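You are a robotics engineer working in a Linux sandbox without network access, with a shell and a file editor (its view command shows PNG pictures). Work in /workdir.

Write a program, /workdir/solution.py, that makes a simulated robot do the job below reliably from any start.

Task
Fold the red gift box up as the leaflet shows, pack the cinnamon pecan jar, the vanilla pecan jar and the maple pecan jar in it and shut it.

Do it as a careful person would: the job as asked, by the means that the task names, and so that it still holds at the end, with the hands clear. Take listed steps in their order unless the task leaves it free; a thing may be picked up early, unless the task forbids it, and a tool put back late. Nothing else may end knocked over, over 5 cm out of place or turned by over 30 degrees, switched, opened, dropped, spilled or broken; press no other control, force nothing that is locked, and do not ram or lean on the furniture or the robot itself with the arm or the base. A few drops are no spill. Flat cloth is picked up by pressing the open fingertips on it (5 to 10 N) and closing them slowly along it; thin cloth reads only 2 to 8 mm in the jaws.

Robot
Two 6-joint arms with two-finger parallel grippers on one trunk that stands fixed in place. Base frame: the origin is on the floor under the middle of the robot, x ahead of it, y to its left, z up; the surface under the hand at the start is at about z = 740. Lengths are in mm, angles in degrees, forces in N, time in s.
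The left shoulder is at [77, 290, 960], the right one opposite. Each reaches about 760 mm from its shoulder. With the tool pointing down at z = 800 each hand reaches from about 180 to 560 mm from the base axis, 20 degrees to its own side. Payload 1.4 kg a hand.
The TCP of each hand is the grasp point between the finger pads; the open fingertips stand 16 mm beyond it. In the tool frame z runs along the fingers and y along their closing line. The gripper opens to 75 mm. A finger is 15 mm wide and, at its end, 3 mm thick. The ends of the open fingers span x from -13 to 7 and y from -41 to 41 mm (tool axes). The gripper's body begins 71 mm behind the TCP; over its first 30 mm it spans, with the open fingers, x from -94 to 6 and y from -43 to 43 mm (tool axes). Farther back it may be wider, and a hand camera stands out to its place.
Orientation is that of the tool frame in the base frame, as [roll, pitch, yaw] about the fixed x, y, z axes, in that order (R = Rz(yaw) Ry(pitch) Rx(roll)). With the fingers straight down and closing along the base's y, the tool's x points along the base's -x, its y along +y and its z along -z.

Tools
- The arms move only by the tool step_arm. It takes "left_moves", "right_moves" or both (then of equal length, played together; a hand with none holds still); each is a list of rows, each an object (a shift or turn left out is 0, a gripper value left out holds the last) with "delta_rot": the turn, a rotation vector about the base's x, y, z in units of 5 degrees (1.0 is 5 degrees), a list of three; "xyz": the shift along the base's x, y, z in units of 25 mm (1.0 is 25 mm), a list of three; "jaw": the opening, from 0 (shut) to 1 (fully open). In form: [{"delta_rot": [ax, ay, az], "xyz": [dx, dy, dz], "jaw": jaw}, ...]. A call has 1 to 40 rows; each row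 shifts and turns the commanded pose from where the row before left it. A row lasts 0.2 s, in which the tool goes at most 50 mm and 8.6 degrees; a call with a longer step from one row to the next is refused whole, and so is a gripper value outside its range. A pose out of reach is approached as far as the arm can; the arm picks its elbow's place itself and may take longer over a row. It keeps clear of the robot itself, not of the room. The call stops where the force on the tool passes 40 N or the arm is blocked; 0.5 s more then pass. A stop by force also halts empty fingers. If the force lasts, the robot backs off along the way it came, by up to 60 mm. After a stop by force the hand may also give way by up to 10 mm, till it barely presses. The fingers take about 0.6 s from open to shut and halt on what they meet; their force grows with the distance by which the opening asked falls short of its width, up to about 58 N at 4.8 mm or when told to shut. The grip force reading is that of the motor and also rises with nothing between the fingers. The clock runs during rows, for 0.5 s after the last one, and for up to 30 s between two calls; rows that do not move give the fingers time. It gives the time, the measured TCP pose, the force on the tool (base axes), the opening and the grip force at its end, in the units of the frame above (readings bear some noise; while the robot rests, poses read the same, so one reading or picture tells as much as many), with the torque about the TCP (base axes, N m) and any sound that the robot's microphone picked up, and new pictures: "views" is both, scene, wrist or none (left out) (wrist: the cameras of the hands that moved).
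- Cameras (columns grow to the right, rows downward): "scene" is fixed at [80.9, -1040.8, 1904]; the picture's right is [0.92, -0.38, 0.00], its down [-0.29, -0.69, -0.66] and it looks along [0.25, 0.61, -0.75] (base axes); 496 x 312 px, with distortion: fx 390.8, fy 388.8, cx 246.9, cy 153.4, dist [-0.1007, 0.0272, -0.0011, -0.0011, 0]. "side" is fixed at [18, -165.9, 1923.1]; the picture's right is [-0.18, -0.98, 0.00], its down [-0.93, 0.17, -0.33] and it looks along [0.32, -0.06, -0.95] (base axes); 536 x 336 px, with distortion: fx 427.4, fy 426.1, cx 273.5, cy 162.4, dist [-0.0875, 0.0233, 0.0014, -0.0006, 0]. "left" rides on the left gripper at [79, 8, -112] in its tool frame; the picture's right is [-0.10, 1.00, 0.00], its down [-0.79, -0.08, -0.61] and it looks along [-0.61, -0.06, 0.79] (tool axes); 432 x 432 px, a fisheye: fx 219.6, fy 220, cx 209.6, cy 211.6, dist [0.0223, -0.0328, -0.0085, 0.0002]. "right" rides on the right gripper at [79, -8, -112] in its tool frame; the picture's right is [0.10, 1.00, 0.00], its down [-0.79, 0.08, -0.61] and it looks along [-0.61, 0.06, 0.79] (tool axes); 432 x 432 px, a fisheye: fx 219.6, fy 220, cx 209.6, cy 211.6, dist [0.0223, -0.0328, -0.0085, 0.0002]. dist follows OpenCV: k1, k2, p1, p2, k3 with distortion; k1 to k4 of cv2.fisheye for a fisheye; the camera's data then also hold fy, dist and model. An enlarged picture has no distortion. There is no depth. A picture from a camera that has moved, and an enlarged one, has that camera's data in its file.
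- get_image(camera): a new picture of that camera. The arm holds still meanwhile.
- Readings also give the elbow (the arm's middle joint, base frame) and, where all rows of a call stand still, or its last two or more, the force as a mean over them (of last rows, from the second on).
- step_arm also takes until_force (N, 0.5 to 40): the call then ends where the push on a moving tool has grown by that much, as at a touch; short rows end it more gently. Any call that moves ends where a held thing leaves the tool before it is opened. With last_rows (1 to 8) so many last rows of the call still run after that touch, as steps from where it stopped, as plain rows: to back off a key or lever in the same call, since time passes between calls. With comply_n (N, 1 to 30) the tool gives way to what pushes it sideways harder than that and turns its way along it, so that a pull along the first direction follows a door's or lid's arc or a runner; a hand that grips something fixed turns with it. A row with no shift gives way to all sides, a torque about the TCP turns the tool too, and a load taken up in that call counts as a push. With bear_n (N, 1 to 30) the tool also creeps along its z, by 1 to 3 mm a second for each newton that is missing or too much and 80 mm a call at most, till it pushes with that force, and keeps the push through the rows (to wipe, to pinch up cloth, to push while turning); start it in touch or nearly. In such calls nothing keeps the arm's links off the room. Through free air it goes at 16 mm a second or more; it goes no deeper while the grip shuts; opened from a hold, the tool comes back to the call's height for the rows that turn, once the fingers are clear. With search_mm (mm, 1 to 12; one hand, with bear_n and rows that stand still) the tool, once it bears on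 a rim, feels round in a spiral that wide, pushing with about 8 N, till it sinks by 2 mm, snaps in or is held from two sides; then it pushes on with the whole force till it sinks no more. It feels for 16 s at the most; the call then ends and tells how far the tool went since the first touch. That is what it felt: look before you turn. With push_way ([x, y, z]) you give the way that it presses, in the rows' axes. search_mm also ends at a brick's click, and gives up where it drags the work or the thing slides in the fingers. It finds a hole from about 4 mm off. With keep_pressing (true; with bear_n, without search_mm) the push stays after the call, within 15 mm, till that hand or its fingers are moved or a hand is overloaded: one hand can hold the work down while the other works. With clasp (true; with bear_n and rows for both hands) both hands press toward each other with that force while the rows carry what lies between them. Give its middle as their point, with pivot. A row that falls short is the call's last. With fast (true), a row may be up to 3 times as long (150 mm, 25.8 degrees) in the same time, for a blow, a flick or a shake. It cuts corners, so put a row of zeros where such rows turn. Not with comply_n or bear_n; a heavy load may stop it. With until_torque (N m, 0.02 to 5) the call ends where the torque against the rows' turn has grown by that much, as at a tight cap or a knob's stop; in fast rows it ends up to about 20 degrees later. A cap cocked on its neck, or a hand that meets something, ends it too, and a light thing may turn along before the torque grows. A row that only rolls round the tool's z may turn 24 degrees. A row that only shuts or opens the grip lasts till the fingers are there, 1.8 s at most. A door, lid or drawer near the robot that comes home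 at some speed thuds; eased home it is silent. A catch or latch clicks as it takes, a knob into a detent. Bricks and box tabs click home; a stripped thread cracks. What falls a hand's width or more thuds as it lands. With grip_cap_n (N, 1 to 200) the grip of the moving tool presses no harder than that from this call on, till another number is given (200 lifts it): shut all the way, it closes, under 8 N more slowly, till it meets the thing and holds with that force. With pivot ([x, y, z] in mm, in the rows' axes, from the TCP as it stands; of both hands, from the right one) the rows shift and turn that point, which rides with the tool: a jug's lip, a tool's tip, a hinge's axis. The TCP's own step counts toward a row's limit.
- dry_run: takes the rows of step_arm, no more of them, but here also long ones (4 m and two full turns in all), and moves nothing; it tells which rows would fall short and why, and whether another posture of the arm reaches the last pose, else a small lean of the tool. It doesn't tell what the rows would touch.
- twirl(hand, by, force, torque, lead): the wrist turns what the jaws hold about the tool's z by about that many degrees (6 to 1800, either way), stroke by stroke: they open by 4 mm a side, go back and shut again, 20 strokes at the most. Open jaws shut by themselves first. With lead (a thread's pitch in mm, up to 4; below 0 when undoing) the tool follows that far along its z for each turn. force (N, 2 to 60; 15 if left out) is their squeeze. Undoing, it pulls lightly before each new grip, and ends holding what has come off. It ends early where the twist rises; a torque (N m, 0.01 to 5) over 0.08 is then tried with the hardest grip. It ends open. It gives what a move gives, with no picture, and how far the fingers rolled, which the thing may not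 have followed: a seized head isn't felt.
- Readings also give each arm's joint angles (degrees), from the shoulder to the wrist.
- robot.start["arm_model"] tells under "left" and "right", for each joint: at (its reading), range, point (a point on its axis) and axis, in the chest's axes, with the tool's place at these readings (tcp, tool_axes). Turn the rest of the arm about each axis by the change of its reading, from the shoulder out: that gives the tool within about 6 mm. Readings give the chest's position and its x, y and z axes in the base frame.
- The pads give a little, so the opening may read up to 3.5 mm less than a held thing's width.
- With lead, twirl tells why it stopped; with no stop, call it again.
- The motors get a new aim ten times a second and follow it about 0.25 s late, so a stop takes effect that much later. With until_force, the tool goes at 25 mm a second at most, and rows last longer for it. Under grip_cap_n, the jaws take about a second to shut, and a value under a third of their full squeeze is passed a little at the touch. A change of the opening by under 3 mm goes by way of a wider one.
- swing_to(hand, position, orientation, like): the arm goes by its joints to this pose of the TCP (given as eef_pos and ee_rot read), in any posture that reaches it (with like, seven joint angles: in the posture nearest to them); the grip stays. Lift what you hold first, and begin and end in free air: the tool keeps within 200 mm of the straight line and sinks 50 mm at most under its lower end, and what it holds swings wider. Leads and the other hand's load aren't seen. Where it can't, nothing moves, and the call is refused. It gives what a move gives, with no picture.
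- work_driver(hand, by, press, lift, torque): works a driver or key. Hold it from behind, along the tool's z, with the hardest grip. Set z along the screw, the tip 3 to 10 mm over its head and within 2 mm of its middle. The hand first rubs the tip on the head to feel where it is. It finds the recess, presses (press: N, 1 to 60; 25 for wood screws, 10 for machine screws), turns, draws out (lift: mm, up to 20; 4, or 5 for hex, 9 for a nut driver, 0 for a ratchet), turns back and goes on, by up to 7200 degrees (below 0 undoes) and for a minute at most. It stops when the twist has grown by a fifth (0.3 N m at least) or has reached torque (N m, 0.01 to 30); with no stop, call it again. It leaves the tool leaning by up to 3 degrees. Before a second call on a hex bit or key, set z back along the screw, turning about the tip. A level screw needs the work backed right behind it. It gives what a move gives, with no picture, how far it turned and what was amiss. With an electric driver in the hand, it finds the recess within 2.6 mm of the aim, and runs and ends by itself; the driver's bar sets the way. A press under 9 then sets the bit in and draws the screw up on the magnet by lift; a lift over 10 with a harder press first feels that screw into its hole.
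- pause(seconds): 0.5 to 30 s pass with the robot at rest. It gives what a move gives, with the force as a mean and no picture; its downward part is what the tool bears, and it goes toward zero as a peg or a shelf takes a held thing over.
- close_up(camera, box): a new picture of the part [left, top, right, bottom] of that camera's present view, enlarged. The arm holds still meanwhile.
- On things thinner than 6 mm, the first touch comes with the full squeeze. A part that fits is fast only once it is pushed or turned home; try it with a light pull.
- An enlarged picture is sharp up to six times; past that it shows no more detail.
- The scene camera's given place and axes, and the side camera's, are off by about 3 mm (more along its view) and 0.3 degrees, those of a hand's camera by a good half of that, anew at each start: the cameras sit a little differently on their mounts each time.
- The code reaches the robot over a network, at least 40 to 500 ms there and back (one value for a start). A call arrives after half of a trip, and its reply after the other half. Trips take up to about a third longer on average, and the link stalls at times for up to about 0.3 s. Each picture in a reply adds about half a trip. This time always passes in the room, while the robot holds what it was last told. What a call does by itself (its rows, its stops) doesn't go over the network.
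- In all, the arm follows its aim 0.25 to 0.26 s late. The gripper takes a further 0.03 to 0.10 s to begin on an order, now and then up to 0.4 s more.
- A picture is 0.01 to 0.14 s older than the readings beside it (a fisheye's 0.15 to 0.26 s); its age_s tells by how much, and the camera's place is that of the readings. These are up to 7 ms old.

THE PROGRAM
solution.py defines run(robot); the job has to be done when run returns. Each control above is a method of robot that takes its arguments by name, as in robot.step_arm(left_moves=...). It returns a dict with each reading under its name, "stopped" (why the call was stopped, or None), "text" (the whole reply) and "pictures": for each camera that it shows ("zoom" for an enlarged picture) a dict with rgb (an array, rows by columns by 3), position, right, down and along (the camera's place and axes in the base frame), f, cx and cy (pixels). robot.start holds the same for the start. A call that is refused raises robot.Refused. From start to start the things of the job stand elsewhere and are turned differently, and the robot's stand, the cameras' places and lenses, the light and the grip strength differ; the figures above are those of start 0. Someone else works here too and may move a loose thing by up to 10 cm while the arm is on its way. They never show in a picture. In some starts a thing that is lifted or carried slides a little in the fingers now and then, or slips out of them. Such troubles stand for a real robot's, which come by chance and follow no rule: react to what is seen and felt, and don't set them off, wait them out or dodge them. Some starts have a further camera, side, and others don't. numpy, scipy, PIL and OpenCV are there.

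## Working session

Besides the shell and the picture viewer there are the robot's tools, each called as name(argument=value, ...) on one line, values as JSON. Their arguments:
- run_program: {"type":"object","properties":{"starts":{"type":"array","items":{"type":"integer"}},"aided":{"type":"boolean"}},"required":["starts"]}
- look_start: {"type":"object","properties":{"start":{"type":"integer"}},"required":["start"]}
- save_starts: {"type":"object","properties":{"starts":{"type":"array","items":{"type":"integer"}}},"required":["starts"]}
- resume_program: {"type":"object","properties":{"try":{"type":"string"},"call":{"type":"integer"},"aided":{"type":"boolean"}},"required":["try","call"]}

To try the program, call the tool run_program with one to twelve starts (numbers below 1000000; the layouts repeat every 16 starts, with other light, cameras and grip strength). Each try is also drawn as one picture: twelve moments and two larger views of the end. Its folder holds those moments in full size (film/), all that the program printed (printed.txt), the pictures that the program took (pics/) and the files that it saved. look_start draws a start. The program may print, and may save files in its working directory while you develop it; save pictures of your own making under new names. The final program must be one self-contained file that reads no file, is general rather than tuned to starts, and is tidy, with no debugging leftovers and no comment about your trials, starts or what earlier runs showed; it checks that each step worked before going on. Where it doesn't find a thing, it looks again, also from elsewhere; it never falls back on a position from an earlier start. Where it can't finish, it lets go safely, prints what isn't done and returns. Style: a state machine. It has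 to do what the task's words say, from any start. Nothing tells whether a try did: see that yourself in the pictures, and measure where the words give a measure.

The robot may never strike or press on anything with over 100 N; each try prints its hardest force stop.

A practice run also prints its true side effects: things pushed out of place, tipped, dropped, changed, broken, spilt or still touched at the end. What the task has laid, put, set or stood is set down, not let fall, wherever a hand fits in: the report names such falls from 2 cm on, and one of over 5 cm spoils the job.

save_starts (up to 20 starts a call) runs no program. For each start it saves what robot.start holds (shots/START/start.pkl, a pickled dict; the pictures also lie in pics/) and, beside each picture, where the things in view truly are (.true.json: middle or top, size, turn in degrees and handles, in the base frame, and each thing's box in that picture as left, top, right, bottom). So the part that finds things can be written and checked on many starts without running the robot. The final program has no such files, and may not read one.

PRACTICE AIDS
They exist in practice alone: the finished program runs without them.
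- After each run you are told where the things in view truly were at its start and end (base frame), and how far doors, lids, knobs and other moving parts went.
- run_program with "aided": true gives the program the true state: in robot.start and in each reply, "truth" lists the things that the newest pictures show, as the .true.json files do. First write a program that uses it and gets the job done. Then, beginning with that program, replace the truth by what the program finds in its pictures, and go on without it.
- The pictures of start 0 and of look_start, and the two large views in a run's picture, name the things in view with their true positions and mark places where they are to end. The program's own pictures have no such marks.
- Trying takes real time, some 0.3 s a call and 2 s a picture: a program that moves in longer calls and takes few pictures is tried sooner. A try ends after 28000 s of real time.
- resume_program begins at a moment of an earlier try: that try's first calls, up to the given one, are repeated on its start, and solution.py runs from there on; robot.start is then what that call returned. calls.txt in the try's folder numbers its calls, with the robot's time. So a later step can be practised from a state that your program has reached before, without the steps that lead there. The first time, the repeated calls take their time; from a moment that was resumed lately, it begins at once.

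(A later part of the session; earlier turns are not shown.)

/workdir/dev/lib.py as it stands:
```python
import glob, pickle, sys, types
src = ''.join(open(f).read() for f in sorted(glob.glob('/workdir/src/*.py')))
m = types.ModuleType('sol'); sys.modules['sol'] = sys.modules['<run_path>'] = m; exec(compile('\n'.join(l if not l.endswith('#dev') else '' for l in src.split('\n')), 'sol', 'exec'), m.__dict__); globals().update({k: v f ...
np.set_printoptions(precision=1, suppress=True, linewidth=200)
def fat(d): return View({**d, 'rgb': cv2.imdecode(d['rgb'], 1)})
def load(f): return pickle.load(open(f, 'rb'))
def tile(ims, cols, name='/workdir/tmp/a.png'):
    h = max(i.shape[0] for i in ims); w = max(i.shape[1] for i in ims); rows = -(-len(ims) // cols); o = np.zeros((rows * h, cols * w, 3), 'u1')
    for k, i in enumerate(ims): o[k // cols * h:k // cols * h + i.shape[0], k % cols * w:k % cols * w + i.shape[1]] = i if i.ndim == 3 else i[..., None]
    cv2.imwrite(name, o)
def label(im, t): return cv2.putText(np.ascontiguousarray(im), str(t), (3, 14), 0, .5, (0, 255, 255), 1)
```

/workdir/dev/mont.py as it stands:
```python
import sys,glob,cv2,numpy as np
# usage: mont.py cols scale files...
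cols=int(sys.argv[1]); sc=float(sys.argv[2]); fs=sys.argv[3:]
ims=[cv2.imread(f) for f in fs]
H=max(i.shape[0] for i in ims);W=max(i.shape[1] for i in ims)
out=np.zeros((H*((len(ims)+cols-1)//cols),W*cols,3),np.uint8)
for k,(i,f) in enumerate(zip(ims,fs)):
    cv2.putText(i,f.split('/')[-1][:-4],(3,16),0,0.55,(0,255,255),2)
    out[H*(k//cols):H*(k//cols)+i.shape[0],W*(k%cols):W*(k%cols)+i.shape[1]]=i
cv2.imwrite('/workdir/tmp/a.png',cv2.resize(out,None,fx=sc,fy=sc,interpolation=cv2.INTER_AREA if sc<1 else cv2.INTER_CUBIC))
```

```bash
cd /workdir; cat src/d_table.py; cat dev/t_jar.py; cat dev/hooks.py
```

```text
# ---------------------------------------------------------------- seeing the jars and the table

JARS = ('cinnamon', 'vanilla', 'maple')
JAR_RADIUS, JAR_HEIGHT, LID_HEIGHT, LABEL_RADIUS = 24, 43, 11, 18
WAYS = np.array([cos_sin(angle) for angle in range(0, 360, 24)])
Lid = namedtuple('Lid', 'jar spot score')


def grid(low, high, cell, height):
    """Points that cover a rectangle at a height over the table."""
    x, y = np.meshgrid(np.arange(low[0], high[0], cell), np.arange(low[1], high[1], cell), indexing='ij')
    return np.stack([x, y, np.full(x.shape, TABLE + height)], -1).astype(float)


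def name_lid(view, middle):
    """The jar whose lid the view shows at that point, by the colour round its pale label, or None."""
    def ring(image, radius):
        return sample(image, view.project(middle + radius * np.c_[WAYS, np.zeros(len(WAYS))])[None])[0]

    label, rim = ring(view.rgb, LABEL_RADIUS - 3.5), ring(view.rgb, JAR_RADIUS - 3)
    paper = np.median(label, 0)
    even = np.sort(label.min(1))[3] > 0.78 * paper.min() and np.sort(ring(view.rgb, 8)[:, 1])[9] > 0.8 * paper[1]
    standing = ring((view.table | view.card).astype('f4'), JAR_RADIUS + 9).mean() > 0.25
    if not (even and standing and paper.min() > max(0.62 * paper.max(), 0.7 * view.table_pallor)):
        return None
    red, green, blue = np.median(rim, 0) / paper
    if red < 0.85 * green:
        return 'maple'
    if blue < 0.82 * green:
        return 'cinnamon' if green > 0.5 else None
    return 'vanilla' if green > 0.75 and ring(view.table.astype('f4'), 12).mean() < 0.5 else None


def shows_nuts(view, middle):
    """Whether there is brown under the lid at that point."""
    flank = middle + 16 * unit((view.position - middle) * (1, 1, 0))
    red, green, blue = sample(view.rgb, view.project([flank - np.outer((22, 27, 32), UP)]))[0].T
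    return bool(((green < 135) & (red > 1.05 * green) & (red < 1.9 * green)).any())


def find_lids(view, low=(130, -640), high=(800, 640), height=JAR_HEIGHT, cell=2.0):
    """The jar lids within a rectangle: pale discs in a yellow, white or green rim."""
    def ring(image, radius):
        return np.array([np.roll(image, tuple(np.round(-way * radius / cell).astype(int)), (0, 1)) for way in WAYS])

    def steps(image, radius, depth):
        """How much the image falls off, in each way, at the edge of a disc of that radius and depth."""
        top, skirt = (cv2.blur(sample(image, view.project(points - drop * UP)), (2, 2)) for drop in (0, depth))
        inner = np.maximum(ring(top, radius - 3.5), ring(top, radius - 2))
        return inner - np.where(near_side, ring(skirt, radius + 3), ring(top, radius + 3))

    lids, points = [], grid(low, high, cell, height)
    to_camera = unit(view.position - points)
    near_side = np.einsum('wk,xyk->wxy', WAYS, to_camera[..., :2]) > 0
    levels = np.log(view.rgb + 40)
    pallor, warmth = levels.min(-1), 2.2 * np.minimum(levels[..., 0] - levels[..., 1], 0.1)
    rim_steps = sum(np.maximum(steps(image, JAR_RADIUS, LID_HEIGHT), 0) for image in (pallor, warmth))
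    for plain, falls in ((False, steps(pallor, LABEL_RADIUS, 0)), (True, rim_steps)):
        contrast = np.sort(falls, 0)[2] * (to_camera[..., 2] > 0.45)
        count, labels = cv2.connectedComponents((contrast > 0.07).astype(np.uint8))
        for label in range(1, count):
            weights = contrast[labels == label]
            middle = np.average(points[labels == label], 0, weights ** 2) - vec(cell, cell, 0) / 2
            jar = name_lid(view, middle)
            if jar and len(weights) > 2 and (jar == 'vanilla') == plain:
                lids.append(Lid(jar, middle[:2], weights.max() * (1 if shows_nuts(view, middle) else 0.4)))
    return lids


def covers_card(views, middle):
    """Whether, in one of the views, something the size of a lid hides the card at that point."""
    disc = np.concatenate([middle + radius * np.c_[WAYS, np.zeros(len(WAYS))] for radius in (6, 13)])
    return min(sample(view.card.astype('f4'), view.project(disc)[None]).mean() for view in views) < 0.35


def find_jars(views):
    """For each jar that the views show, the spot on which they agree best."""
    lids = [lid for view in views for lid in find_lids(view) if lid.score > 0.06]
    spots = {}
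    for jar in ('maple', 'cinnamon', 'vanilla'):
        own = [lid for lid in lids
               if lid.jar == jar and all(np.linalg.norm(lid.spot - spot) > 35 for spot in spots.values())]
        groups = [[other for other in own if np.linalg.norm(other.spot - lid.spot) < 25] for lid in own]
        if groups:
            best = max(groups, key=lambda group: sum(lid.score ** 2 for lid in group))
            spots[jar] = np.average([lid.spot for lid in best], 0, [lid.score ** 2 for lid in best])
    return spots


class TableMap:
    """The table top and the things on it, other than the blank and the jars."""
    LOW, HIGH, CELL = vec(100, -700), vec(860, 700), 4

    def __init__(self, views, box, jars):
        points = grid(self.LOW, self.HIGH, self.CELL, 0)
        self.spots = points[..., :2]
        votes = sum(sample((view.table - 0.3 * view.lit).astype('f4'), view.project(points))
                    * unit(points - view.position)[..., 2] ** 2 for view in views)
        bare = cv2.medianBlur((votes > 0.05).astype(np.uint8), 5)
        blank = np.zeros_like(bare)
        for polygon in np.split(self.cells(outline_of(box)[:, :2])[:, ::-1].astype('i4'), EDGE_SPLITS):
            cv2.fillPoly(blank, [polygon], 1)
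        blank = cv2.dilate(blank, np.ones((5, 5), np.uint8))
        _, parts = cv2.connectedComponents(cv2.morphologyEx(bare | blank, cv2.MORPH_OPEN, np.ones((5, 5), np.uint8)))
        joined = parts == parts[tuple(self.cells(box.pose[:2]))]
        top = cv2.fillConvexPoly(np.zeros_like(bare), cv2.convexHull(cv2.findNonZero(bare * joined)), 1)
        self.inland = self.distances(top)
        things = (self.inland > 12) & (bare == 0) & (blank == 0)
        for spot in jars.values():
            things &= np.linalg.norm(self.spots - spot, axis=-1) > JAR_RADIUS + 16
        things = cv2.morphologyEx(things.astype(np.uint8), cv2.MORPH_OPEN, np.ones((6, 6), np.uint8))
        self.free = self.distances(1 - things)
        self.front = self.spots[top.sum(1) > 0.6 * top.sum(1).max(), 0, 0].min()

    def distances(self, mask):
        return cv2.distanceTransform(mask, cv2.DIST_L2, 5).clip(max=1000) * self.CELL

    def cells(self, spots):
        return np.clip(np.round((spots - self.LOW) / self.CELL), 0, np.array(self.spots.shape[:2]) - 1).astype(int)

    def clearance(self, spots, jars=()):
        """How far each spot is from the nearest thing, counting jars at the given spots."""
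        cells = self.cells(spots)
        return np.min([self.free[cells[..., 0], cells[..., 1]]]
                      + [np.linalg.norm(spots - jar, axis=-1) - JAR_RADIUS for jar in jars], 0)


import sys,re,json; sys.path.insert(0,'/workdir/dev')
from lib import *
def truth(s):
    T={}
    for f in glob.glob('/workdir/shots/%d/pics/*.true.json'%(s%16)):
        j=json.load(open(f))
        for t in j if isinstance(j,list) else j.get('things') or j.get('truth'):
            if 'pecan' in t['name']: T[t['name'].split()[0]]=vec(*t['centre'][:2])
    return T
for d in sorted(sum((glob.glob('/workdir/runs/'+a) for a in sys.argv[1:]),[])):
    s=int(d.split('start')[1]); T=truth(s); e=vec(*map(int,re.search(r'err (\S+)',open(d+'/log.txt').read())[1].split(',')[:2])); o=''
    vs=[fat(v) for v in load(sorted(glob.glob(d+'/*_survey.pkl'))[0])]; L=[l for v in vs for l in find_lids(v) if l.score>.06]; J=find_jars(vs)
    for j in JARS:
        g=[l for l in L if l.jar==j and np.linalg.norm(l.spot-e-T[j])<28]; b=[l for l in L if l.jar==j and np.linalg.norm(l.spot-e-T[j])>=28]
        o+=' %s %d/%.2f%s %s'%(j[0],len(g),sum(l.score for l in g),' FP%d/%.2f'%(len(b),max(l.score for l in b)) if b else '',(J[j]-e-T[j]).round().astype(int) if j in J else None)
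    o+=' |'
    for f in sorted(glob.glob(d+'/*_jar.pkl')):
        v,spot=load(f); o+=' '+','.join('%s%d'%(l.jar[0],100*l.score) for l in find_lids(fat(v),spot-60,spot+60,cell=1.))+';'
    print(s,o.replace('[ ','[').replace('  ',' '))

# ---- dev hooks
import pickle, time, os, traceback, builtins
np.set_printoptions(precision=1, suppress=True, linewidth=200)
LOG = open('log.txt', 'w'); G = type('G', (), {})
def note(*a): LOG.write('  ' + ' '.join(str(np.round(x, 1)) if isinstance(x, (list, np.ndarray)) else str(x) for x in a) + '\n'); LOG.flush()
def print(*a): note('!!', ' '.join(map(str, a))[:130])
NAMES = {'front wall': 'front', 'back wall': 'back', 'lid': 'lid', 'tuck flap': 'flap'}
for _a, _b in (('left', 'L'), ('right', 'R')):
    NAMES.update({_a + ' ' + k: v + _b for k, v in {'outer wall': 'outer', 'wall top': 'top', 'inner wall': 'inner', 'front ear': 'front_ear', 'back ear': 'back_ear', 'lid wing': 'wing'}.items()})
def ints(v): return ','.join('%d' % round(x) for x in v)
def short(k): return k.replace('front_ear', 'fe').replace('back_ear', 'be')
class Spy:
    def __init__(s, robot): s._r = robot; s.start = robot.start; s.Refused = robot.Refused; s.n = 0; s.T = {}; s.t = 0; s.note(robot.start)
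    def note(s, r):
        s.t = r.get('time') or s.t
        for t in r.get('truth') or []: s.T[t['name']] = t
        for line in (r.get('text') or '').split('\n'):
            if 'heard' in line or line and not line.startswith(('taken', 'time', 'left_', 'right_', 'chest', 'left joints', 'right joints', 'truth', 'stops so far')) and 'picture' not in line[:40] and 'times; it has' not in line: note(' >', s.n, line.replace('out of reach, approached as far as the arm can', 'OOR').split(' (the readings')[0][:150])
    def __getattr__(s, k):
        def f(**kw):
            if k == 'step_arm': s.T = {}
            r = getattr(s._r, k)(**kw); s.n += 1; s.note(r); return r
        return f
    def angles(s): return {NAMES[k[13:]]: t['now'] for k, t in s.T.items() if k[13:] in NAMES}
    def pose(s):
        t = s.T.get('red gift box'); return t and vec(t['centre'][0], t['centre'][1], wrap(t['yaw'] + 90), t['tilt'])
def slim(v): return dict(rgb=cv2.imencode('.png', v.rgb.astype('u1'))[1], position=v.position, right=v.axes[:, 0], down=v.axes[:, 1], along=v.axes[:, 2], f=v.focal[0], fy=v.focal[1], cx=v.centre[0], cy=v.centre[1], model='fisheye' if v.fisheye else 'x', dist=v.distortion)
def shot(tag, v, box=None):
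    im = v.rgb.astype('u1')[..., ::-1].copy()
    if box is not None:
        for u in v.project(outline_of(box)): cv2.circle(im, (int(round(u[0])), int(round(u[1]))), 0, (255, 255, 0))
    cv2.imwrite('%04d_%s.jpg' % (G.spy.n, tag.replace(' ', '-')), im)
def seen(rig, hands, views, prior, fit, good, slide, loose):
    sp = G.spy; A = sp.angles(); p = sp.pose(); b = fit.box
    for t in 'LR':
        if 'inner' + t in A: A['inner' + t] += A.pop('top' + t, b['top' + t]) - b['top' + t]
    an = ' '.join('%s=%d%s' % (short(k), round(b[k]), '/%d' % round(A[k]) if k in A else '') for k in CREASES if k in loose or k in A and abs(A[k] - b[k]) > 5)
    hs = ' '.join('%s%d/%.2f%s' % (h.tag, n, overlap([v], b), '(%s)' % ints(h.learnt[:3]) if g else 'BAD') for h, n, v, g in zip(hands, fit.hits, fit.views, good))
    note(sp.n, 'look' if slide else 'aim', ints(b.pose) if slide else '', '' if p is None else 'err %s%s' % (ints(wrap(b.pose - p[:3])), ' tilt %d' % p[3] if p[3] > 1.5 else ''), hs, an)
    pickle.dump(([slim(v) for v in views], prior.pose, prior.angles, slide, list(loose), p, A), open('%04d_fit.pkl' % sp.n, 'wb'))
    for h, v in zip(hands, fit.views): shot(('look' if slide else 'aim') + h.tag, v, b)
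def tell(hands, tag, camera=None):
    rig = G.job.rig; box = rig.box; o = ''
    for h in rig.hands if hands is rig else hands:
        p, R = h.pose(); p = p + R @ TIP
        o += ' | %s %s e %s F %s o%.1f' % (h.tag, ints(box.local(p)), ints((p - h.goal.position - h.goal.axes @ TIP) @ box.axes), ints(h.force @ box.axes), h.opening)
    if camera and SAVED: shot(tag, rig.view(camera)); o += ' ' + ' '.join('%s=%d' % (k, v) for k, v in G.spy.angles().items() if k in ('lid', 'flap', 'back', 'front', 'top' + camera.tag))
    note(G.spy.n, tag + o)
def probe(hand, tag):
    if not SAVED: return tell([hand], tag)
    sp = G.spy; rig = G.job.rig
    for c in ('scene', 'side'):
        if c not in sp.start['pictures']: continue
        v = View(sp.start['pictures'][c]); p = rig.box.world((0, 50 * hand.side, 40)); u = v.project(p); r = 120 * v.focal[0] / np.linalg.norm(p - v.position)
        try: shot(tag + '_' + c, View(sp.close_up(camera=c, box=[int(x) for x in (*(u - r), *(u + r))])['pictures']['zoom']))
        except Exception as e: note(repr(e))
    shot(tag, rig.view(hand)); rig.view(rig.other(hand)); A = sp.angles(); p = sp.pose()
    tell([hand], tag + ' ' + ' '.join('%s=%d' % (short(k), round(A[k])) for k in ('front', 'back', *(n + hand.tag for n in ('outer', 'top', 'inner'))) if k in A) + ('' if p is None else ' @' + ints(p)))
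def snap(tag, at=(0, 0, 40), size=110):
    sp = G.spy; rig = G.job.rig
    if not SAVED: return
    for c in ('scene', 'side'):
        try:
            v = View(sp.get_image(camera=c)['pictures'][c]) if c not in G.cams else G.cams[c]; G.cams[c] = v
            p = rig.box.world(at); u = v.project(p); r = size * v.focal[0] / np.linalg.norm(p - v.position)
            shot(tag + '_' + c, View(sp.close_up(camera=c, box=[int(x) for x in (*(u - r), *(u + r))])['pictures']['zoom']))
        except Exception as e: pass
    for h in rig.hands: shot(tag + '_' + h.tag, rig.view(h))
    tell(rig, tag); p = sp.pose(); note('   true', '' if p is None else ints(p), ' '.join('%s=%d' % (short(k), round(v)) for k, v in sorted(sp.angles().items())))
G.cams = {}; Hand.mount = ZERO
def true_jar(jar):
    t = G.spy.T.get(jar + ' pecan jar'); return ints(t['centre']) if t else '?'
def seen_jar(rig, jar, view, spot, lids):
    note(G.spy.n, jar, 'at', ints(spot), 'true', true_jar(jar), 'seen', ' '.join('%s %s %.2f' % (l.jar, ints(l.spot), l.score) for l in lids)); shot('jar', view); pickle.dump((slim(view), spot), open('%04d_jar.pkl' % G.spy.n, 'wb'))
def surveyed(job, views):
    note(G.spy.n, 'jars', ' '.join('%s %s (%s)' % (j, ints(s), true_jar(j)) for j, s in job.jars.items())); pickle.dump([slim(v) for v in views], open('%04d_survey.pkl' % G.spy.n, 'wb'))
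def mapped(job, views):
    pickle.dump(([slim(v) for v in views], job.rig.box.pose, job.jars), open('map.pkl', 'wb'))
    t = job.table; im = np.dstack([t.inland > 0, (t.inland > 0) & (t.free > 0), (t.inland > 0) & (t.free > 0)]).astype('u1') * 200
    for b, c in ((job.rig.box, (0, 0, 255)), (Box(*job.work.pose), (0, 128, 0))): im[tuple(t.cells(outline_of(b)[:, :2]).T)] = c
    for s in job.jars.values(): cv2.circle(im, tuple(int(v) for v in t.cells(s)[::-1]), 6, (0, 128, 255))
    cv2.imwrite('map.png', im[::-1, ::-1]); note('work', job.work.pose, 'front', t.front)
class Stop(BaseException): pass
def enter(job, state, troubled):
    LOG.write('# %d %s t=%d real=%d\n' % (G.spy.n, state, G.spy.t, time.time() - G.t0)); LOG.flush()
    job.rig.robot = None; pickle.dump((job, state, troubled, G.spy.n), open('s%d.pkl' % G.spy.n, 'wb')); job.rig.robot = G.spy
    if troubled:
        G.troubles += 1
        for h in job.rig.hands: shot('trouble' + h.tag, job.rig.view(h))
        shot('trouble', View(G.spy.get_image(camera='scene')['pictures']['scene'])); tell(job.rig, 'trouble')
    if state == UNTIL or G.troubles > TROUBLES: raise Stop
def run(robot):
    _dog.start(); import sys, types; _m = types.ModuleType('x'); _m.__dict__.update(globals()); sys.modules['<run_path>'] = sys.modules['sol'] = _m
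    sp = G.spy = Spy(robot); G.t0 = time.time(); G.troubles = 0; state = 'find_blank'; troubled = False
    if SAVED:
        job, state, troubled, sp.n = pickle.load(open('/workdir/runs/%s.pkl' % SAVED, 'rb')); job.rig.robot = sp; job.rig.take(sp.pause(seconds=.5)); job.visits.clear()
    else: job = Job(sp)
    G.job = job
    try:
        if troubled: job.recover(state)
        state = job.run(state)
    except Stop: state = 'stopped'
    except Exception: note(traceback.format_exc()); state = 'crashed'
    LOG.write('# END %s t=%d real=%d cpu=%d\n' % (state, sp.t, time.time() - G.t0, time.process_time())); LOG.flush()
```

```bash
cd /workdir; ls runs/078_start17 runs/078_start44; cut -c1-220 runs/078_start17/log.txt | tail -60
```

```text
runs/078_start17:
0004_fit.pkl
0004_lookL.jpg
0004_lookR.jpg
0007_aimL.jpg
0007_aimR.jpg
0007_fit.pkl
0010_aimL.jpg
0010_aimR.jpg
0010_fit.pkl
0013_aimL.jpg
0013_aimR.jpg
0013_fit.pkl
0016_aimL.jpg
0016_aimR.jpg
0016_fit.pkl
0019_fit.pkl
0019_lookL.jpg
0019_lookR.jpg
0028_survey.pkl
0038_jar.jpg
0038_jar.pkl
0043_jar.jpg
0043_jar.pkl
0044_troubleL.jpg
0045_troubleR.jpg
0046_trouble.jpg
0053_fit.pkl
0053_lookL.jpg
0053_lookR.jpg
0062_survey.pkl
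0070_jar.jpg
0070_jar.pkl
0075_jar.jpg
0075_jar.pkl
0076_troubleL.jpg
0077_troubleR.jpg
0078_trouble.jpg
0085_fit.pkl
0085_lookL.jpg
0085_lookR.jpg
0094_survey.pkl
0103_jar.jpg
0103_jar.pkl
0104_troubleL.jpg
0105_troubleR.jpg
0106_trouble.jpg
0113_fit.pkl
0113_lookL.jpg
0113_lookR.jpg
0122_survey.pkl
0131_jar.jpg
0131_jar.pkl
0132_troubleL.jpg
0133_troubleR.jpg
0134_trouble.jpg
0141_fit.pkl
0141_lookL.jpg
0141_lookR.jpg
0150_survey.pkl
0159_jar.jpg
0159_jar.pkl
calls.txt
film
film.png
log.txt
map.pkl
map.png
pics
printed.txt
s0.pkl
s103.pkl
s122.pkl
s131.pkl
s150.pkl
s16.pkl
s29.pkl
s43.pkl
s62.pkl
s75.pkl
s94.pkl
solution.py

runs/078_start44:
0004_fit.pkl
0004_lookL.jpg
0004_lookR.jpg
0007_aimL.jpg
0007_aimR.jpg
0007_fit.pkl
0010_aimL.jpg
0010_aimR.jpg
0010_fit.pkl
0013_aimL.jpg
0013_aimR.jpg
0013_fit.pkl
0016_aimL.jpg
0016_aimR.jpg
0016_fit.pkl
0019_fit.pkl
0019_lookL.jpg
0019_lookR.jpg
0028_survey.pkl
0050_jar.jpg
0050_jar.pkl
0052_jar.jpg
0052_jar.pkl
0053_troubleL.jpg
0054_troubleR.jpg
0055_trouble.jpg
0062_fit.pkl
0062_lookL.jpg
0062_lookR.jpg
0071_survey.pkl
0091_jar.jpg
0091_jar.pkl
0093_jar.jpg
0093_jar.pkl
0094_troubleL.jpg
0095_troubleR.jpg
0096_trouble.jpg
0103_fit.pkl
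0103_lookL.jpg
0103_lookR.jpg
0112_survey.pkl
0132_jar.jpg
0132_jar.pkl
0135_jar.jpg
0135_jar.pkl
0136_troubleL.jpg
0137_troubleR.jpg
0138_trouble.jpg
0145_fit.pkl
0145_lookL.jpg
0145_lookR.jpg
0154_survey.pkl
0174_jar.jpg
0174_jar.pkl
0175_troubleL.jpg
0176_troubleR.jpg
0177_trouble.jpg
0184_fit.pkl
0184_lookL.jpg
0184_lookR.jpg
0193_survey.pkl
0213_jar.jpg
0213_jar.pkl
calls.txt
film
film.png
log.txt
map.pkl
map.png
pics
printed.txt
s0.pkl
s112.pkl
s135.pkl
s154.pkl
s16.pkl
s174.pkl
s193.pkl
s29.pkl
s52.pkl
s71.pkl
s93.pkl
solution.py
  !! putting the jars out of the way: the cinnamon jar is not where it was
# 43 clear_jars t=37 real=55
  46 trouble | L 346,78,94 e -3,4,-4 F -10,10,-3 o74.7 | R -44,-167,201 e -1,-1,1 F 0,0,1 o74.8
  53 look 397,-171,26 err -7,5,1 L347/0.97(0,0,1) R308/0.97(0,0,0) 
  62 jars maple 296,-453 (304,-457,761) cinnamon 663,66 (677,51,761) vanilla 474,188 (485,178,761)
  packed {}
# 62 clear_jars t=51 real=74
   > 63 every row is in reach
   > 64 every row is in reach
   > 65 every row is in reach
   > 66 every row is in reach
  park cinnamon [662.7  65.6 -40. ] [580. 240. -30.] 43
  70 cinnamon at 663,66 true 677,51,761 seen cinnamon 679,49 0.57
   > 72 left hand OOR: row 1 (row 1: the arm is stretched; short by 8.0 mm and 1.0 degrees)
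   > 73 left hand OOR: row 1 (row 1: the arm is stretched; short by 10.0 mm and 1.0 degrees)
   > 74 left hand OOR: row 1 (row 1: the arm is stretched; short by 10.0 mm and 1.0 degrees)
  75 cinnamon at 679,49 true 677,51,761 seen 
  !! putting the jars out of the way: the cinnamon jar is not where it was
# 75 clear_jars t=62 real=84
  78 trouble | L 347,72,92 e -6,6,-5 F -5,7,-2 o74.7 | R -29,-135,200 e -1,0,0 F 0,0,0 o74.8
  85 look 397,-171,26 err -7,5,1 L343/0.97(0,-1,0) R305/0.97(0,1,0) 
  94 jars maple 298,-456 (304,-457,761) cinnamon 666,62 (677,51,761) vanilla 475,186 (485,178,761)
  packed {}
# 94 clear_jars t=76 real=104
   > 95 every row is in reach
   > 96 every row is in reach
   > 97 every row is in reach
   > 98 every row is in reach
  park cinnamon [666.1  61.9 -40. ] [580. 240. -30.] 43
  103 cinnamon at 666,62 true 677,51,761 seen 
  !! putting the jars out of the way: the cinnamon jar is not where it was
# 103 clear_jars t=86 real=112
  106 trouble | L 350,81,121 e 3,-3,3 F 1,-1,-3 o74.7 | R -59,-197,200 e 0,1,0 F -1,1,0 o74.8
  113 look 397,-171,26 err -7,5,1 L347/0.97(0,1,0) R309/0.97(0,-1,0) 
  122 jars maple 296,-452 (304,-457,761) cinnamon 667,61 (677,51,761) vanilla 474,188 (485,178,761)
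  packed {}
# 122 clear_jars t=100 real=131
   > 123 every row is in reach
   > 124 every row is in reach
   > 125 every row is in reach
   > 126 every row is in reach
  park cinnamon [667.1  60.7 -40. ] [580. 240. -30.] 43
   > 130 left hand OOR: row 1 (row 1: the arm is stretched; short by 5.0 mm and 0.0 degrees)
  131 cinnamon at 667,61 true 677,51,761 seen cinnamon 686,47 0.57
  miss left [685.8  47.4 849.5 -27.6 -32.9 -40.   75.    0.    0.    0. ] [ 19.8  80.6  13.2  39.3  75.1 -19.3]
  !! putting the jars out of the way: the left hand cannot reach
# 131 clear_jars t=109 real=139
  134 trouble | L 347,82,121 e -1,1,4 F 0,1,0 o74.7 | R -44,-166,202 e 0,1,2 F -2,2,0 o74.8
  141 look 397,-171,26 err -7,5,1 L346/0.97(0,0,0) R309/0.97(0,0,0) 
  150 jars maple 296,-453 (304,-457,761) cinnamon 664,59 (677,51,761) vanilla 475,186 (485,178,761)
  packed {}
# 150 clear_jars t=123 real=159
   > 151 every row is in reach
   > 152 every row is in reach
   > 153 every row is in reach
   > 154 every row is in reach
  park cinnamon [663.9  59.4 -40. ] [580. 240. -30.] 43
  159 cinnamon at 664,59 true 677,51,761 seen 
  !! putting the jars out of the way: the cinnamon jar is not where it was
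# END clear_jars t=136 real=169 cpu=20
```

```bash
cd /workdir; cut -c1-200 runs/078_start44/log.txt | grep -v "every row" | grep -v "^   >" | tail -42; echo; head -22 runs/078_start17/log.txt | cut -c1-200; cd dev; python3 mont.py 4 0.8 ../runs/078_start44/00{50,52,91,93}_jar.jpg ../runs/078_start44/0{132,135,174,213}_jar.jpg
```

```text
  50 maple at 199,-446 true 206,-441,761 seen maple 197,-445 0.29
  52 maple at 197,-445 true 206,-441,761 seen 
  !! putting the jars out of the way: the maple jar is not where it was
# 52 clear_jars t=36 real=54
  55 trouble | L -237,-79,200 e 2,-2,0 F 2,-1,0 o74.5 | R 518,232,60 e 0,0,1 F 1,0,1 o74.9
  62 look 341,104,-129 err -5,-1,-1 L260/0.98(0,-1,0) R253/0.99(0,0,0) 
  71 jars maple 198,-446 (206,-441,761) cinnamon 522,374 (531,373,761) vanilla 385,445 (393,444,761)
  packed {}
# 71 clear_jars t=52 real=77
  park maple [ 197.9 -446.3  -10. ] [ 240. -500.  -10.] 0
  91 maple at 198,-446 true 206,-441,761 seen maple 197,-445 0.28
  93 maple at 197,-445 true 206,-441,761 seen 
  !! putting the jars out of the way: the maple jar is not where it was
# 93 clear_jars t=60 real=86
  96 trouble | L -211,-57,200 e 2,0,0 F 2,0,0 o74.5 | R 518,230,60 e 0,0,1 F 1,0,1 o74.9
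  103 look 341,104,-129 err -5,-1,-1 L265/0.98(-1,-1,0) R252/0.99(0,1,0) 
  112 jars maple 198,-445 (206,-441,761) cinnamon 522,374 (531,373,761) vanilla 385,443 (393,444,761)
  packed {}
# 112 clear_jars t=77 real=106
  park maple [ 198.2 -444.8  -10. ] [ 240. -500.  -10.] 0
  132 maple at 198,-445 true 206,-441,761 seen maple 197,-444 0.28
  135 maple at 197,-444 true 206,-441,761 seen 
  !! putting the jars out of the way: the maple jar is not where it was
# 135 clear_jars t=86 real=116
  138 trouble | L -267,-100,201 e 1,-1,1 F 1,0,0 o74.5 | R 517,229,59 e 0,-1,0 F -1,-1,1 o74.9
  145 look 340,103,-129 err -6,-2,-1 L263/0.97(0,1,0) R252/0.99(0,-1,0) 
  154 jars maple 199,-446 (206,-441,761) cinnamon 523,373 (531,373,761) vanilla 386,444 (393,444,761)
  packed {}
# 154 clear_jars t=103 real=137
  park maple [ 198.6 -446.4  -10. ] [ 240. -500.  -10.] 0
  174 maple at 199,-446 true 206,-441,761 seen 
  !! putting the jars out of the way: the maple jar is not where it was
# 174 clear_jars t=110 real=145
  177 trouble | L -239,-80,200 e 2,-2,0 F -1,0,0 o74.5 | R 519,233,78 e 1,0,-1 F 0,0,1 o74.9
  184 look 341,103,-129 err -5,-2,-1 L257/0.98(0,0,0) R252/0.99(0,0,0) 
  193 jars maple 198,-447 (206,-441,761) cinnamon 522,374 (531,373,761) vanilla 385,446 (393,444,761)
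  packed {}
# 193 clear_jars t=126 real=166
  park maple [ 198.  -446.9  -10. ] [ 240. -500.  -10.] 0
  213 maple at 198,-447 true 206,-441,761 seen 
  !! putting the jars out of the way: the maple jar is not where it was
# END clear_jars t=138 real=176 cpu=16

# 0 find_blank t=0 real=0
  4 look 397,-173,26 err -7,3,1 L212/0.96(-5,8,2) R285/0.93(-5,1,2) 
  7 aim  err -7,3,1 L271/0.97(1,3,-1) R218/1.00(-2,1,0) 
  10 aim  err -7,3,1 L213/0.98(-1,-4,-1) R234/0.95(0,1,0) 
  13 aim  err -7,3,1 L182/0.98(2,2,1) R247/0.91(3,0,-2) 
  16 aim  err -7,3,1 L219/0.95(-1,1,-2) R232/0.99(-2,0,1) 
# 16 map_table t=14 real=23
  19 look 398,-171,26 err -6,5,1 L344/0.97(0,-1,0) R310/0.97(0,1,0) 
  28 jars maple 297,-453 (304,-457,761) cinnamon 663,62 (677,51,761) vanilla 475,188 (485,178,761)
  packed {}
  work [400. -80.   0.] front 188.0
# 29 clear_jars t=24 real=43
   > 30 every row is in reach
   > 31 every row is in reach
   > 32 every row is in reach
   > 33 every row is in reach
  park cinnamon [663.   62.4 -40. ] [580. 240. -30.] 43
  38 cinnamon at 663,62 true 677,51,761 seen cinnamon 672,54 0.59
   > 40 left hand OOR: row 1 (row 1: the arm is stretched; short by 4.0 mm and 0.0 degrees)
   > 42 left hand OOR: row 1 (row 1: the arm is stretched; short by 7.0 mm and 0.0 degrees)
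  43 cinnamon at 672,54 true 677,51,761 seen 
  !! putting the jars out of the way: the cinnamon jar is not where it was
```

View /workdir/tmp/a.png

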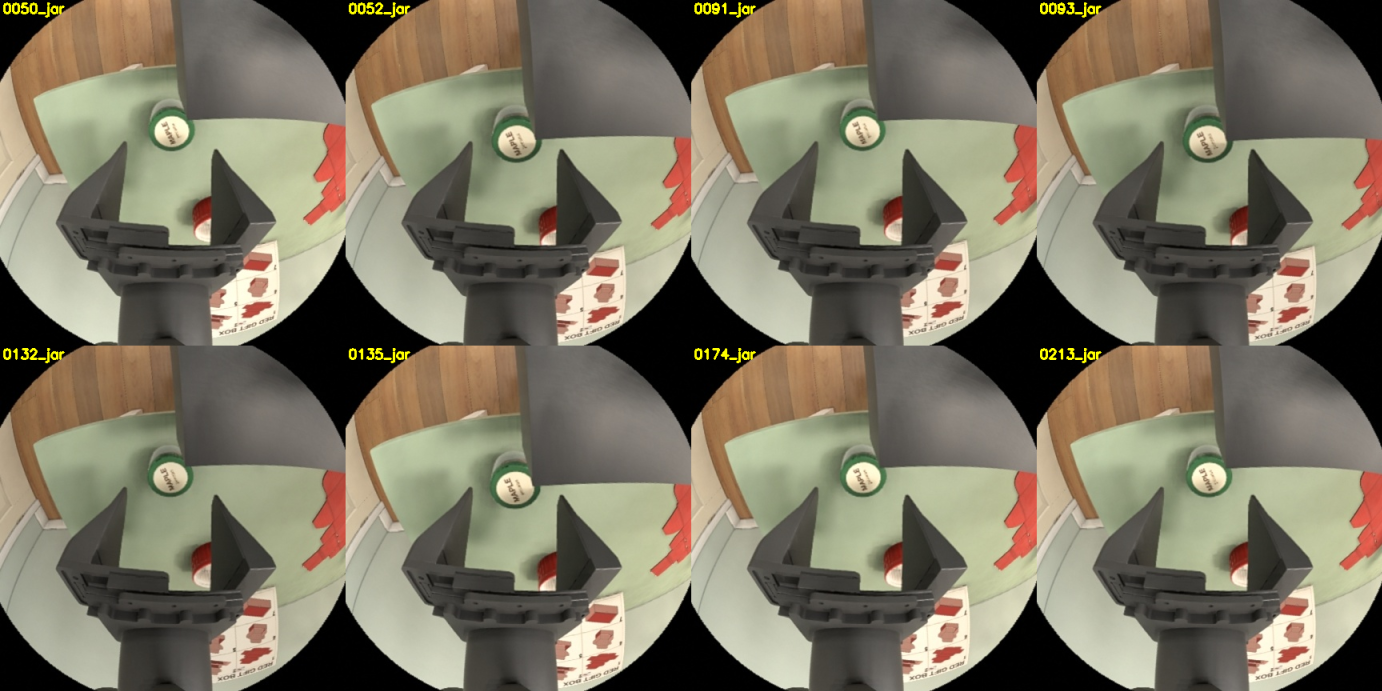

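```bash
cd /workdir; cat src/e_rig.py
```

```text
# ---------------------------------------------------------------- moving the hands

class Trouble(Exception):
    """A step cannot go on as planned."""


Goal = namedtuple('Goal', 'position axes jaw push')
TIP, PALM_EDGE = (0, 0, 16), (6, 0, -71)


def goal(place, hand, point, out=0, back=0, spin=0, jaw=0, on=TIP, push=ZERO):
    """Puts the tool's point `on` at a point of the place; all is mirrored for the right hand.

    The hand leans out to its own side and back toward the robot, and spins about its fingers.
    """
    mirror = vec(1, hand.side, 1)
    axes = place.axes @ rx(-hand.side * out) @ ry(-back) @ rz(hand.side * spin) @ DOWN
    return Goal(place.world(mirror * point) - axes @ (mirror * on), axes, jaw, place.axes @ (mirror * push))


FINGER_OUTLINE = np.array([(-30, 0.4, -11), (-10, 0.4, 12), (6.5, -0.1, 15.5), (6.5, 2.9, 15.5), (6.5, 8.4, -12)])


def find_mount(view, position, axes, opening):
    """How far a hand's camera sits off its given place, in its own axes, by where it sees the open fingers."""
    steps = np.linspace(-1, 1, 37)
    shifts = np.stack(np.meshgrid(5 * steps, 4 * steps, 8 * steps), -1).reshape(len(steps), -1, 3)
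    light, contrast = cv2.GaussianBlur(view.rgb.max(-1), (0, 0), 0.8), 0
    for side in (1, -1):
        outline = (FINGER_OUTLINE + (0, opening / 2, 0)) * (1, side, 1)
        corners = (position + outline @ axes.T - view.position) @ view.axes
        for start, end in zip(corners, corners[1:]):
            outward = side * unit(view.to_pixels(end) - view.to_pixels(start))[::-1] * (1, -1)
            for point in np.linspace(start, end, 7)[1:-1]:
                pixels = view.to_pixels(point - shifts)
                contrast = contrast + sample(light, pixels + outward) - sample(light, pixels - outward)
    return shifts.reshape(-1, 3)[contrast.argmax()]


class Hand:
    """One arm: where it reads, where it truly is and where it was last sent.

    The readings' error is modelled as six joint offsets, a shift and the sag of two wrist joints.
    """
    ERROR_MEAN = np.r_[np.zeros(9), 1, 1.5]
    ERROR_SPREAD = vec(1.5, 1.5, 1.5, 4, 4, 4, 15, 15, 15, 1.5, 1.5)
    JOINT_STIFFNESS = vec(250, 350, 330, 13, 12.5, 10) * 1000

    def __init__(self, name, start):
        self.name, self.tag, self.side = name, name[0].upper(), 1 if name == 'left' else -1
        self.arm = Arm(start['arm_model'][name], start['chest position'])
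        self.foot = self.arm.points[0, :2]
        self.errors, self.nudge = np.zeros(11), ZERO
        self.information = np.diag(self.ERROR_SPREAD ** -2.0)
        self.evidence = self.information @ self.ERROR_MEAN
        self.update(start)
        self.mount = find_mount(View(start['pictures'][name]), *self.reading, self.opening)
        self.command, self.bias = self.reading, np.zeros(6)
        self.goal = Goal(*self.pose(), self.opening, ZERO)

    def update(self, reply):
        roll, pitch, yaw = reply[self.name + '_ee_rot']
        self.reading = vec(*reply[self.name + '_eef_pos']), rz(yaw) @ ry(pitch) @ rx(roll)
        self.joints = vec(*reply[self.name + '_joint angles'])[Arm.JOINTS]
        self.force = vec(*reply[self.name + '_force'])
        self.opening = reply[self.name + '_opening']

    def wrist_load(self, joints):
        place, axes, points, ways = self.arm.forward(joints)
        weight_at = place + axes @ vec(-44, 0, -130)
        return 0.0069 * (ways[3:5] * np.cross(weight_at - points[3:5], -UP)).sum(1)

    def offsets(self, joints):
        return self.errors[:6] + np.r_[0, 0, 0, self.errors[9:] * self.wrist_load(joints), 0]

    def pose(self):
        """The tool's true place and axes."""
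        joints = self.arm.inverse(*self.reading, self.joints)[0]
        read, true = self.arm.forward(joints), self.arm.forward(joints + self.offsets(joints))
        position = self.reading[0] + true[0] - read[0] + self.errors[6:9] + self.nudge
        return position, true[1] @ read[1].T @ self.reading[1]

    def view(self, picture):
        """A picture of this hand's camera, from where the camera truly is."""
        view, (position, axes) = View(picture), self.pose()
        turn = axes @ self.reading[1].T
        lens = position + turn @ (view.position + view.axes @ self.mount - self.reading[0])
        return view.displaced(lens - view.position, turn_of(turn))

    def learn(self, believed, found, covariance):
        """Takes in that the camera stood at `found` rather than at `believed`."""
        position, turn = self.pose()[0], turn_of(found.axes @ believed.axes.T)
        seen = found.position + rotation(turn) @ (position - believed.position)
        place, _, points, ways = self.arm.forward(self.joints + self.offsets(self.joints))
        by_joint = np.vstack([np.radians(np.cross(ways, place - points).T), ways.T])
        slopes = np.c_[by_joint, np.eye(6)[:, :3], by_joint[:, 3:5] * self.wrist_load(self.joints)]
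        weighted = slopes.T @ np.linalg.inv(np.diag(vec(1, 1, 1, 0.25, 0.25, 0.25) ** 2) + covariance)
        self.information += weighted @ slopes
        self.evidence += weighted @ (np.r_[seen - position + self.nudge, turn] + slopes @ self.errors)
        self.errors = np.linalg.solve(self.information, self.evidence)
        self.nudge = self.nudge + seen - self.pose()[0]
        self.learnt = np.r_[seen - position, turn]  #dev

    def encode(self, target):
        """A goal as numbers that can be blended: place, lean, spin, opening and push."""
        lean = unit(np.cross(UP, -target.axes[:, 2])) * np.degrees(np.arccos(np.clip(-target.axes[2, 2], -1, 1)))
        upright = rotation(-lean) @ target.axes @ DOWN
        spin = wrap(np.degrees(np.arctan2(upright[1, 0], upright[0, 0])) + 40 * self.side) - 40 * self.side
        return np.r_[target.position, lean[:2], spin, target.jaw, target.push]

    def advance(self, code, joints):
        """Makes the encoded goal this hand's; gives the command's shift and turn, and the joints there."""
        self.goal = Goal(code[:3], rotation((*code[3:5], 0)) @ rz(code[5]) @ DOWN, code[6], code[7:])
        offsets, position = self.offsets(joints), self.goal.position - self.errors[6:9] - self.nudge
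        joints, miss = self.arm.inverse(position, self.goal.axes, joints + offsets, offsets)
        joints = joints - self.offsets(joints)
        place, axes, points, ways = self.arm.forward(joints)
        give = np.cross(ways, place + axes @ TIP - points) @ self.goal.push / self.JOINT_STIFFNESS
        place, axes = self.arm.forward(joints + np.degrees(give))[:2]
        before, self.command = self.command, (place + self.bias[:3], rotation(self.bias[3:]) @ axes)
        return self.command[0] - before[0], turn_of(self.command[1] @ before[1].T), joints, miss

    def take_back(self, shift, turn):
        """Takes a part of the command back that the arm did not carry out."""
        self.command = self.command[0] - shift, rotation(-turn) @ self.command[1]

    def fall_short(self, distance, angle):
        (position, axes), self.bias = self.command, np.zeros(6)
        self.take_back(distance * unit(position - self.reading[0]), angle * unit(turn_of(axes @ self.reading[1].T)))


Row = namedtuple('Row', 'moves goals')
SHORTFALL = re.compile(r'(left|right) hand out of reach.*?short by ([\d.]+) mm and ([\d.]+) degrees')


class Rig:
    """Both hands, moved along paths of true poses, and what they know of the box."""

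    def __init__(self, robot):
        self.robot = robot
        self.hands = self.left, self.right = [Hand(name, robot.start) for name in ('left', 'right')]
        self.box = None
        self.clicks = 0

    def other(self, hand):
        return self.right if hand is self.left else self.left

    def plan(self, paths, step, turn):
        """Cuts the paths into rows; nothing is changed if one of them is out of reach."""
        rows, joints = [], {hand: hand.joints for hand in paths}
        before = {hand: (hand.goal, hand.command) for hand in paths}
        for targets in zip(*paths.values()):
            starts = np.array([hand.encode(hand.goal) for hand in paths])
            spans = np.array([hand.encode(target) for hand, target in zip(paths, targets)]) - starts
            lengths = [np.linalg.norm(spans[:, k:k + 3], axis=1) / most for k, most in ((0, step), (3, turn), (7, 8))]
            for share in np.linspace(0, 1, max(int(np.max(lengths) + 0.99), 1) + 1)[1:]:
                changes = {}
                for hand, code in zip(paths, starts + share * spans):
                    *changes[hand], joints[hand], miss = hand.advance(code, joints[hand])
                    if miss > 12:
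                        note('miss', hand.name, code, joints[hand])  #dev
                        for each in paths:
                            each.goal, each.command = before[each]
                        raise Trouble(f'the {hand.name} hand cannot reach')
                parts = 1 + int(max(max(np.linalg.norm(shift) / 49, np.linalg.norm(twist) / 8.5)
                                    for shift, twist in changes.values()))
                moves = {hand: {'xyz': (shift / 25 / parts).tolist(), 'delta_rot': (twist / 5 / parts).tolist(),
                                'jaw': float(np.clip(hand.goal.jaw / 75, 0, 1))}
                         for hand, (shift, twist) in changes.items()}
                rows += [Row(moves, {hand: hand.goal for hand in paths})] * parts
        return rows

    def reaches(self, hand, path):
        """Whether the hand can go along the path without meeting the robot."""
        double = copy.copy(hand)
        try:
            moves = [row.moves[double] for row in self.plan({double: path}, 200, 45)]
            return 'short by' not in self.robot.dry_run(**{hand.name + '_moves': moves})['text']
        except (Trouble, self.robot.Refused):
            return False

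    def go(self, paths, step=35, turn=8, resumes=10, **options):
        """Plays each hand's list of goals, the lists together.

        It goes on where a row fell only a little short, and where card sprang out of the fingers.
        """
        legs = max(len(path) for path in paths.values())
        paths = {hand: list(path) + [path[-1]] * (legs - len(path)) for hand, path in paths.items()}
        rows = self.plan(paths, step, turn)
        for first in range(0, len(rows), 40):
            moves = {hand.name + '_moves': [row.moves[hand] for row in rows[first:first + 40]] for hand in paths}
            reply = self.robot.step_arm(**moves, **options)
            self.take(reply)
            stopped, text = reply['stopped'], reply['text']
            if not stopped and 'out of reach' not in text:
                continue
            last = min(first + int(re.search(r'row (\d+)', text + ' row 1')[1]), len(rows)) - 1
            short = {name: vec(*amounts) for name, *amounts in SHORTFALL.findall(text)}
            for hand in paths:
                hand.goal = rows[last].goals[hand]
                for row in rows[:last:-1]:
                    hand.take_back(25 * vec(*row.moves[hand]['xyz']), 5 * vec(*row.moves[hand]['delta_rot']))
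                if stopped:
                    hand.command = hand.reading
                elif hand.name in short:
                    hand.fall_short(*short[hand.name])
            slight = short and all((amounts < (20, 12)).all() for amounts in short.values())
            if not resumes or not ('left the tool' in stopped if stopped else slight):
                for hand in paths:
                    hand.goal, hand.bias = Goal(*hand.pose(), hand.goal.jaw, ZERO), np.zeros(6)
                raise Trouble(stopped or 'a hand cannot reach')
            rest = rows[last + (not stopped):]
            if rest:
                self.go({hand: [row.goals[hand] for row in rest] for hand in paths}, step, turn, resumes - 1, **options)
            return

    def take(self, reply):
        for hand in self.hands:
            hand.update(reply)
        self.clicks += sum(line.count('click') for line in reply['text'].split('\n') if 'heard' in line)

    def settle(self, hands):
        """Takes up what the hands rest short of their goals."""
        for _ in range(3):
            paths = {}
            for hand in hands:
                position, axes = hand.pose()
                error = np.r_[hand.goal.position - position, turn_of(hand.goal.axes @ axes.T)]
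                if np.abs(error[:3]).max() > 1 or np.abs(error[3:]).max() > 1.5:
                    hand.bias = hand.bias + 0.9 * np.clip(error, -15, 15)
                    paths[hand] = [hand.goal]
            if not paths:
                break
            self.go(paths)

    def shift(self, hands, by=ZERO, jaw=None, push=None, **options):
        self.go({hand: [Goal(hand.goal.position + by, hand.goal.axes, hand.goal.jaw if jaw is None else jaw,
                             hand.goal.push if push is None else push)] for hand in hands}, **options)

    def travel(self, goals, height):
        """Goes up, over at a height that clears the work, and down."""
        def raised(target):
            lack = TABLE + height - (target.position + target.axes @ TIP)[2]
            return target._replace(position=target.position + max(lack, 0) * UP, push=ZERO)

        self.go({hand: [raised(hand.goal), raised(target), target] for hand, target in goals.items()})

    def land(self, hands, drop, force):
        """Sets the fingertips down by drop and presses with that force."""
        self.shift(hands, -drop * UP, step=6)
        self.shift(hands, push=-min(force, 16) * UP)
        for _ in range(6):
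            off = [hand for hand in hands if abs(force - hand.force[2]) > 2.5]
            if not off:
                break
            self.go({hand: [hand.goal._replace(
                position=hand.goal.position + UP * np.clip((hand.force[2] + hand.goal.push[2]) / 2.2, -4, 5),
                push=-force * UP)] for hand in off})

    def view(self, hand):
        return hand.view(self.robot.get_image(camera=hand.name)['pictures'][hand.name])

    def scene_view(self):
        return View(self.robot.get_image(camera='scene')['pictures']['scene'])

    def measure(self, hands, views, box, slide, loose=(), view_spread=(3, 1)):
        """Fits the box to the hands' views and corrects the hands by it. Gives None if it does not fit."""
        fit = fit_outline(views, box, spreads(box, slide, loose), [view_spread] * len(views))
        good = [hits > 30 and overlap([view], fit.box) > 0.55 for view, hits in zip(fit.views, fit.hits)]
        for k in np.flatnonzero(good):
            hands[k].learn(views[k], fit.views[k], fit.covariances[k])
        seen(self, hands, views, box, fit, good, slide, loose)  #dev
        return fit.box if any(good) else None

    def aim(self, hands):
        """Brings the hands to their goals as their cameras show the box, which must not have moved."""
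        if self.measure(hands, [self.view(hand) for hand in hands], self.box, 0, view_spread=(5, 2)) is None:
            raise Trouble('the box is not where it was')
        self.shift(hands)
        self.settle(hands)

    def approach(self, goals, height):
        self.travel(goals, height)
        self.aim(list(goals))

    def glance(self, hands, expected):
        """Measures the named creases, and where the box lies, from where the hands are."""
        views = [self.view(hand) for hand in hands]
        box = self.measure(hands, views, rough_angles(views, self.box.folded(expected), expected), 3, expected)
        if box is None:
            raise Trouble('the box is not where it was')
        self.box = box

    def watch(self, expected=None):
        """Raises both hands beside the box and measures where it lies and the named creases."""
        expected = expected or {}
        stand = Place(np.clip(self.box.x, 340, 440), np.clip(self.box.y, -110, 110), 0)
        self.travel({hand: goal(stand, hand, (-10, 165, 225), 25, 12, -90, 75) for hand in self.hands}, 130)
        views = [self.view(hand) for hand in self.hands]
        box = self.box.folded(expected)
        for search in (False, True):
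            if search:
                box = search_box(views + [self.scene_view()], box)
            rough = rough_place(views, rough_angles(views, rough_place(views, box, 15), expected), 5)
            found = self.measure(self.hands, views, rough, 10, expected)
            if found is not None:
                self.box = found
                return views
        raise Trouble('the box is not to be seen')
```

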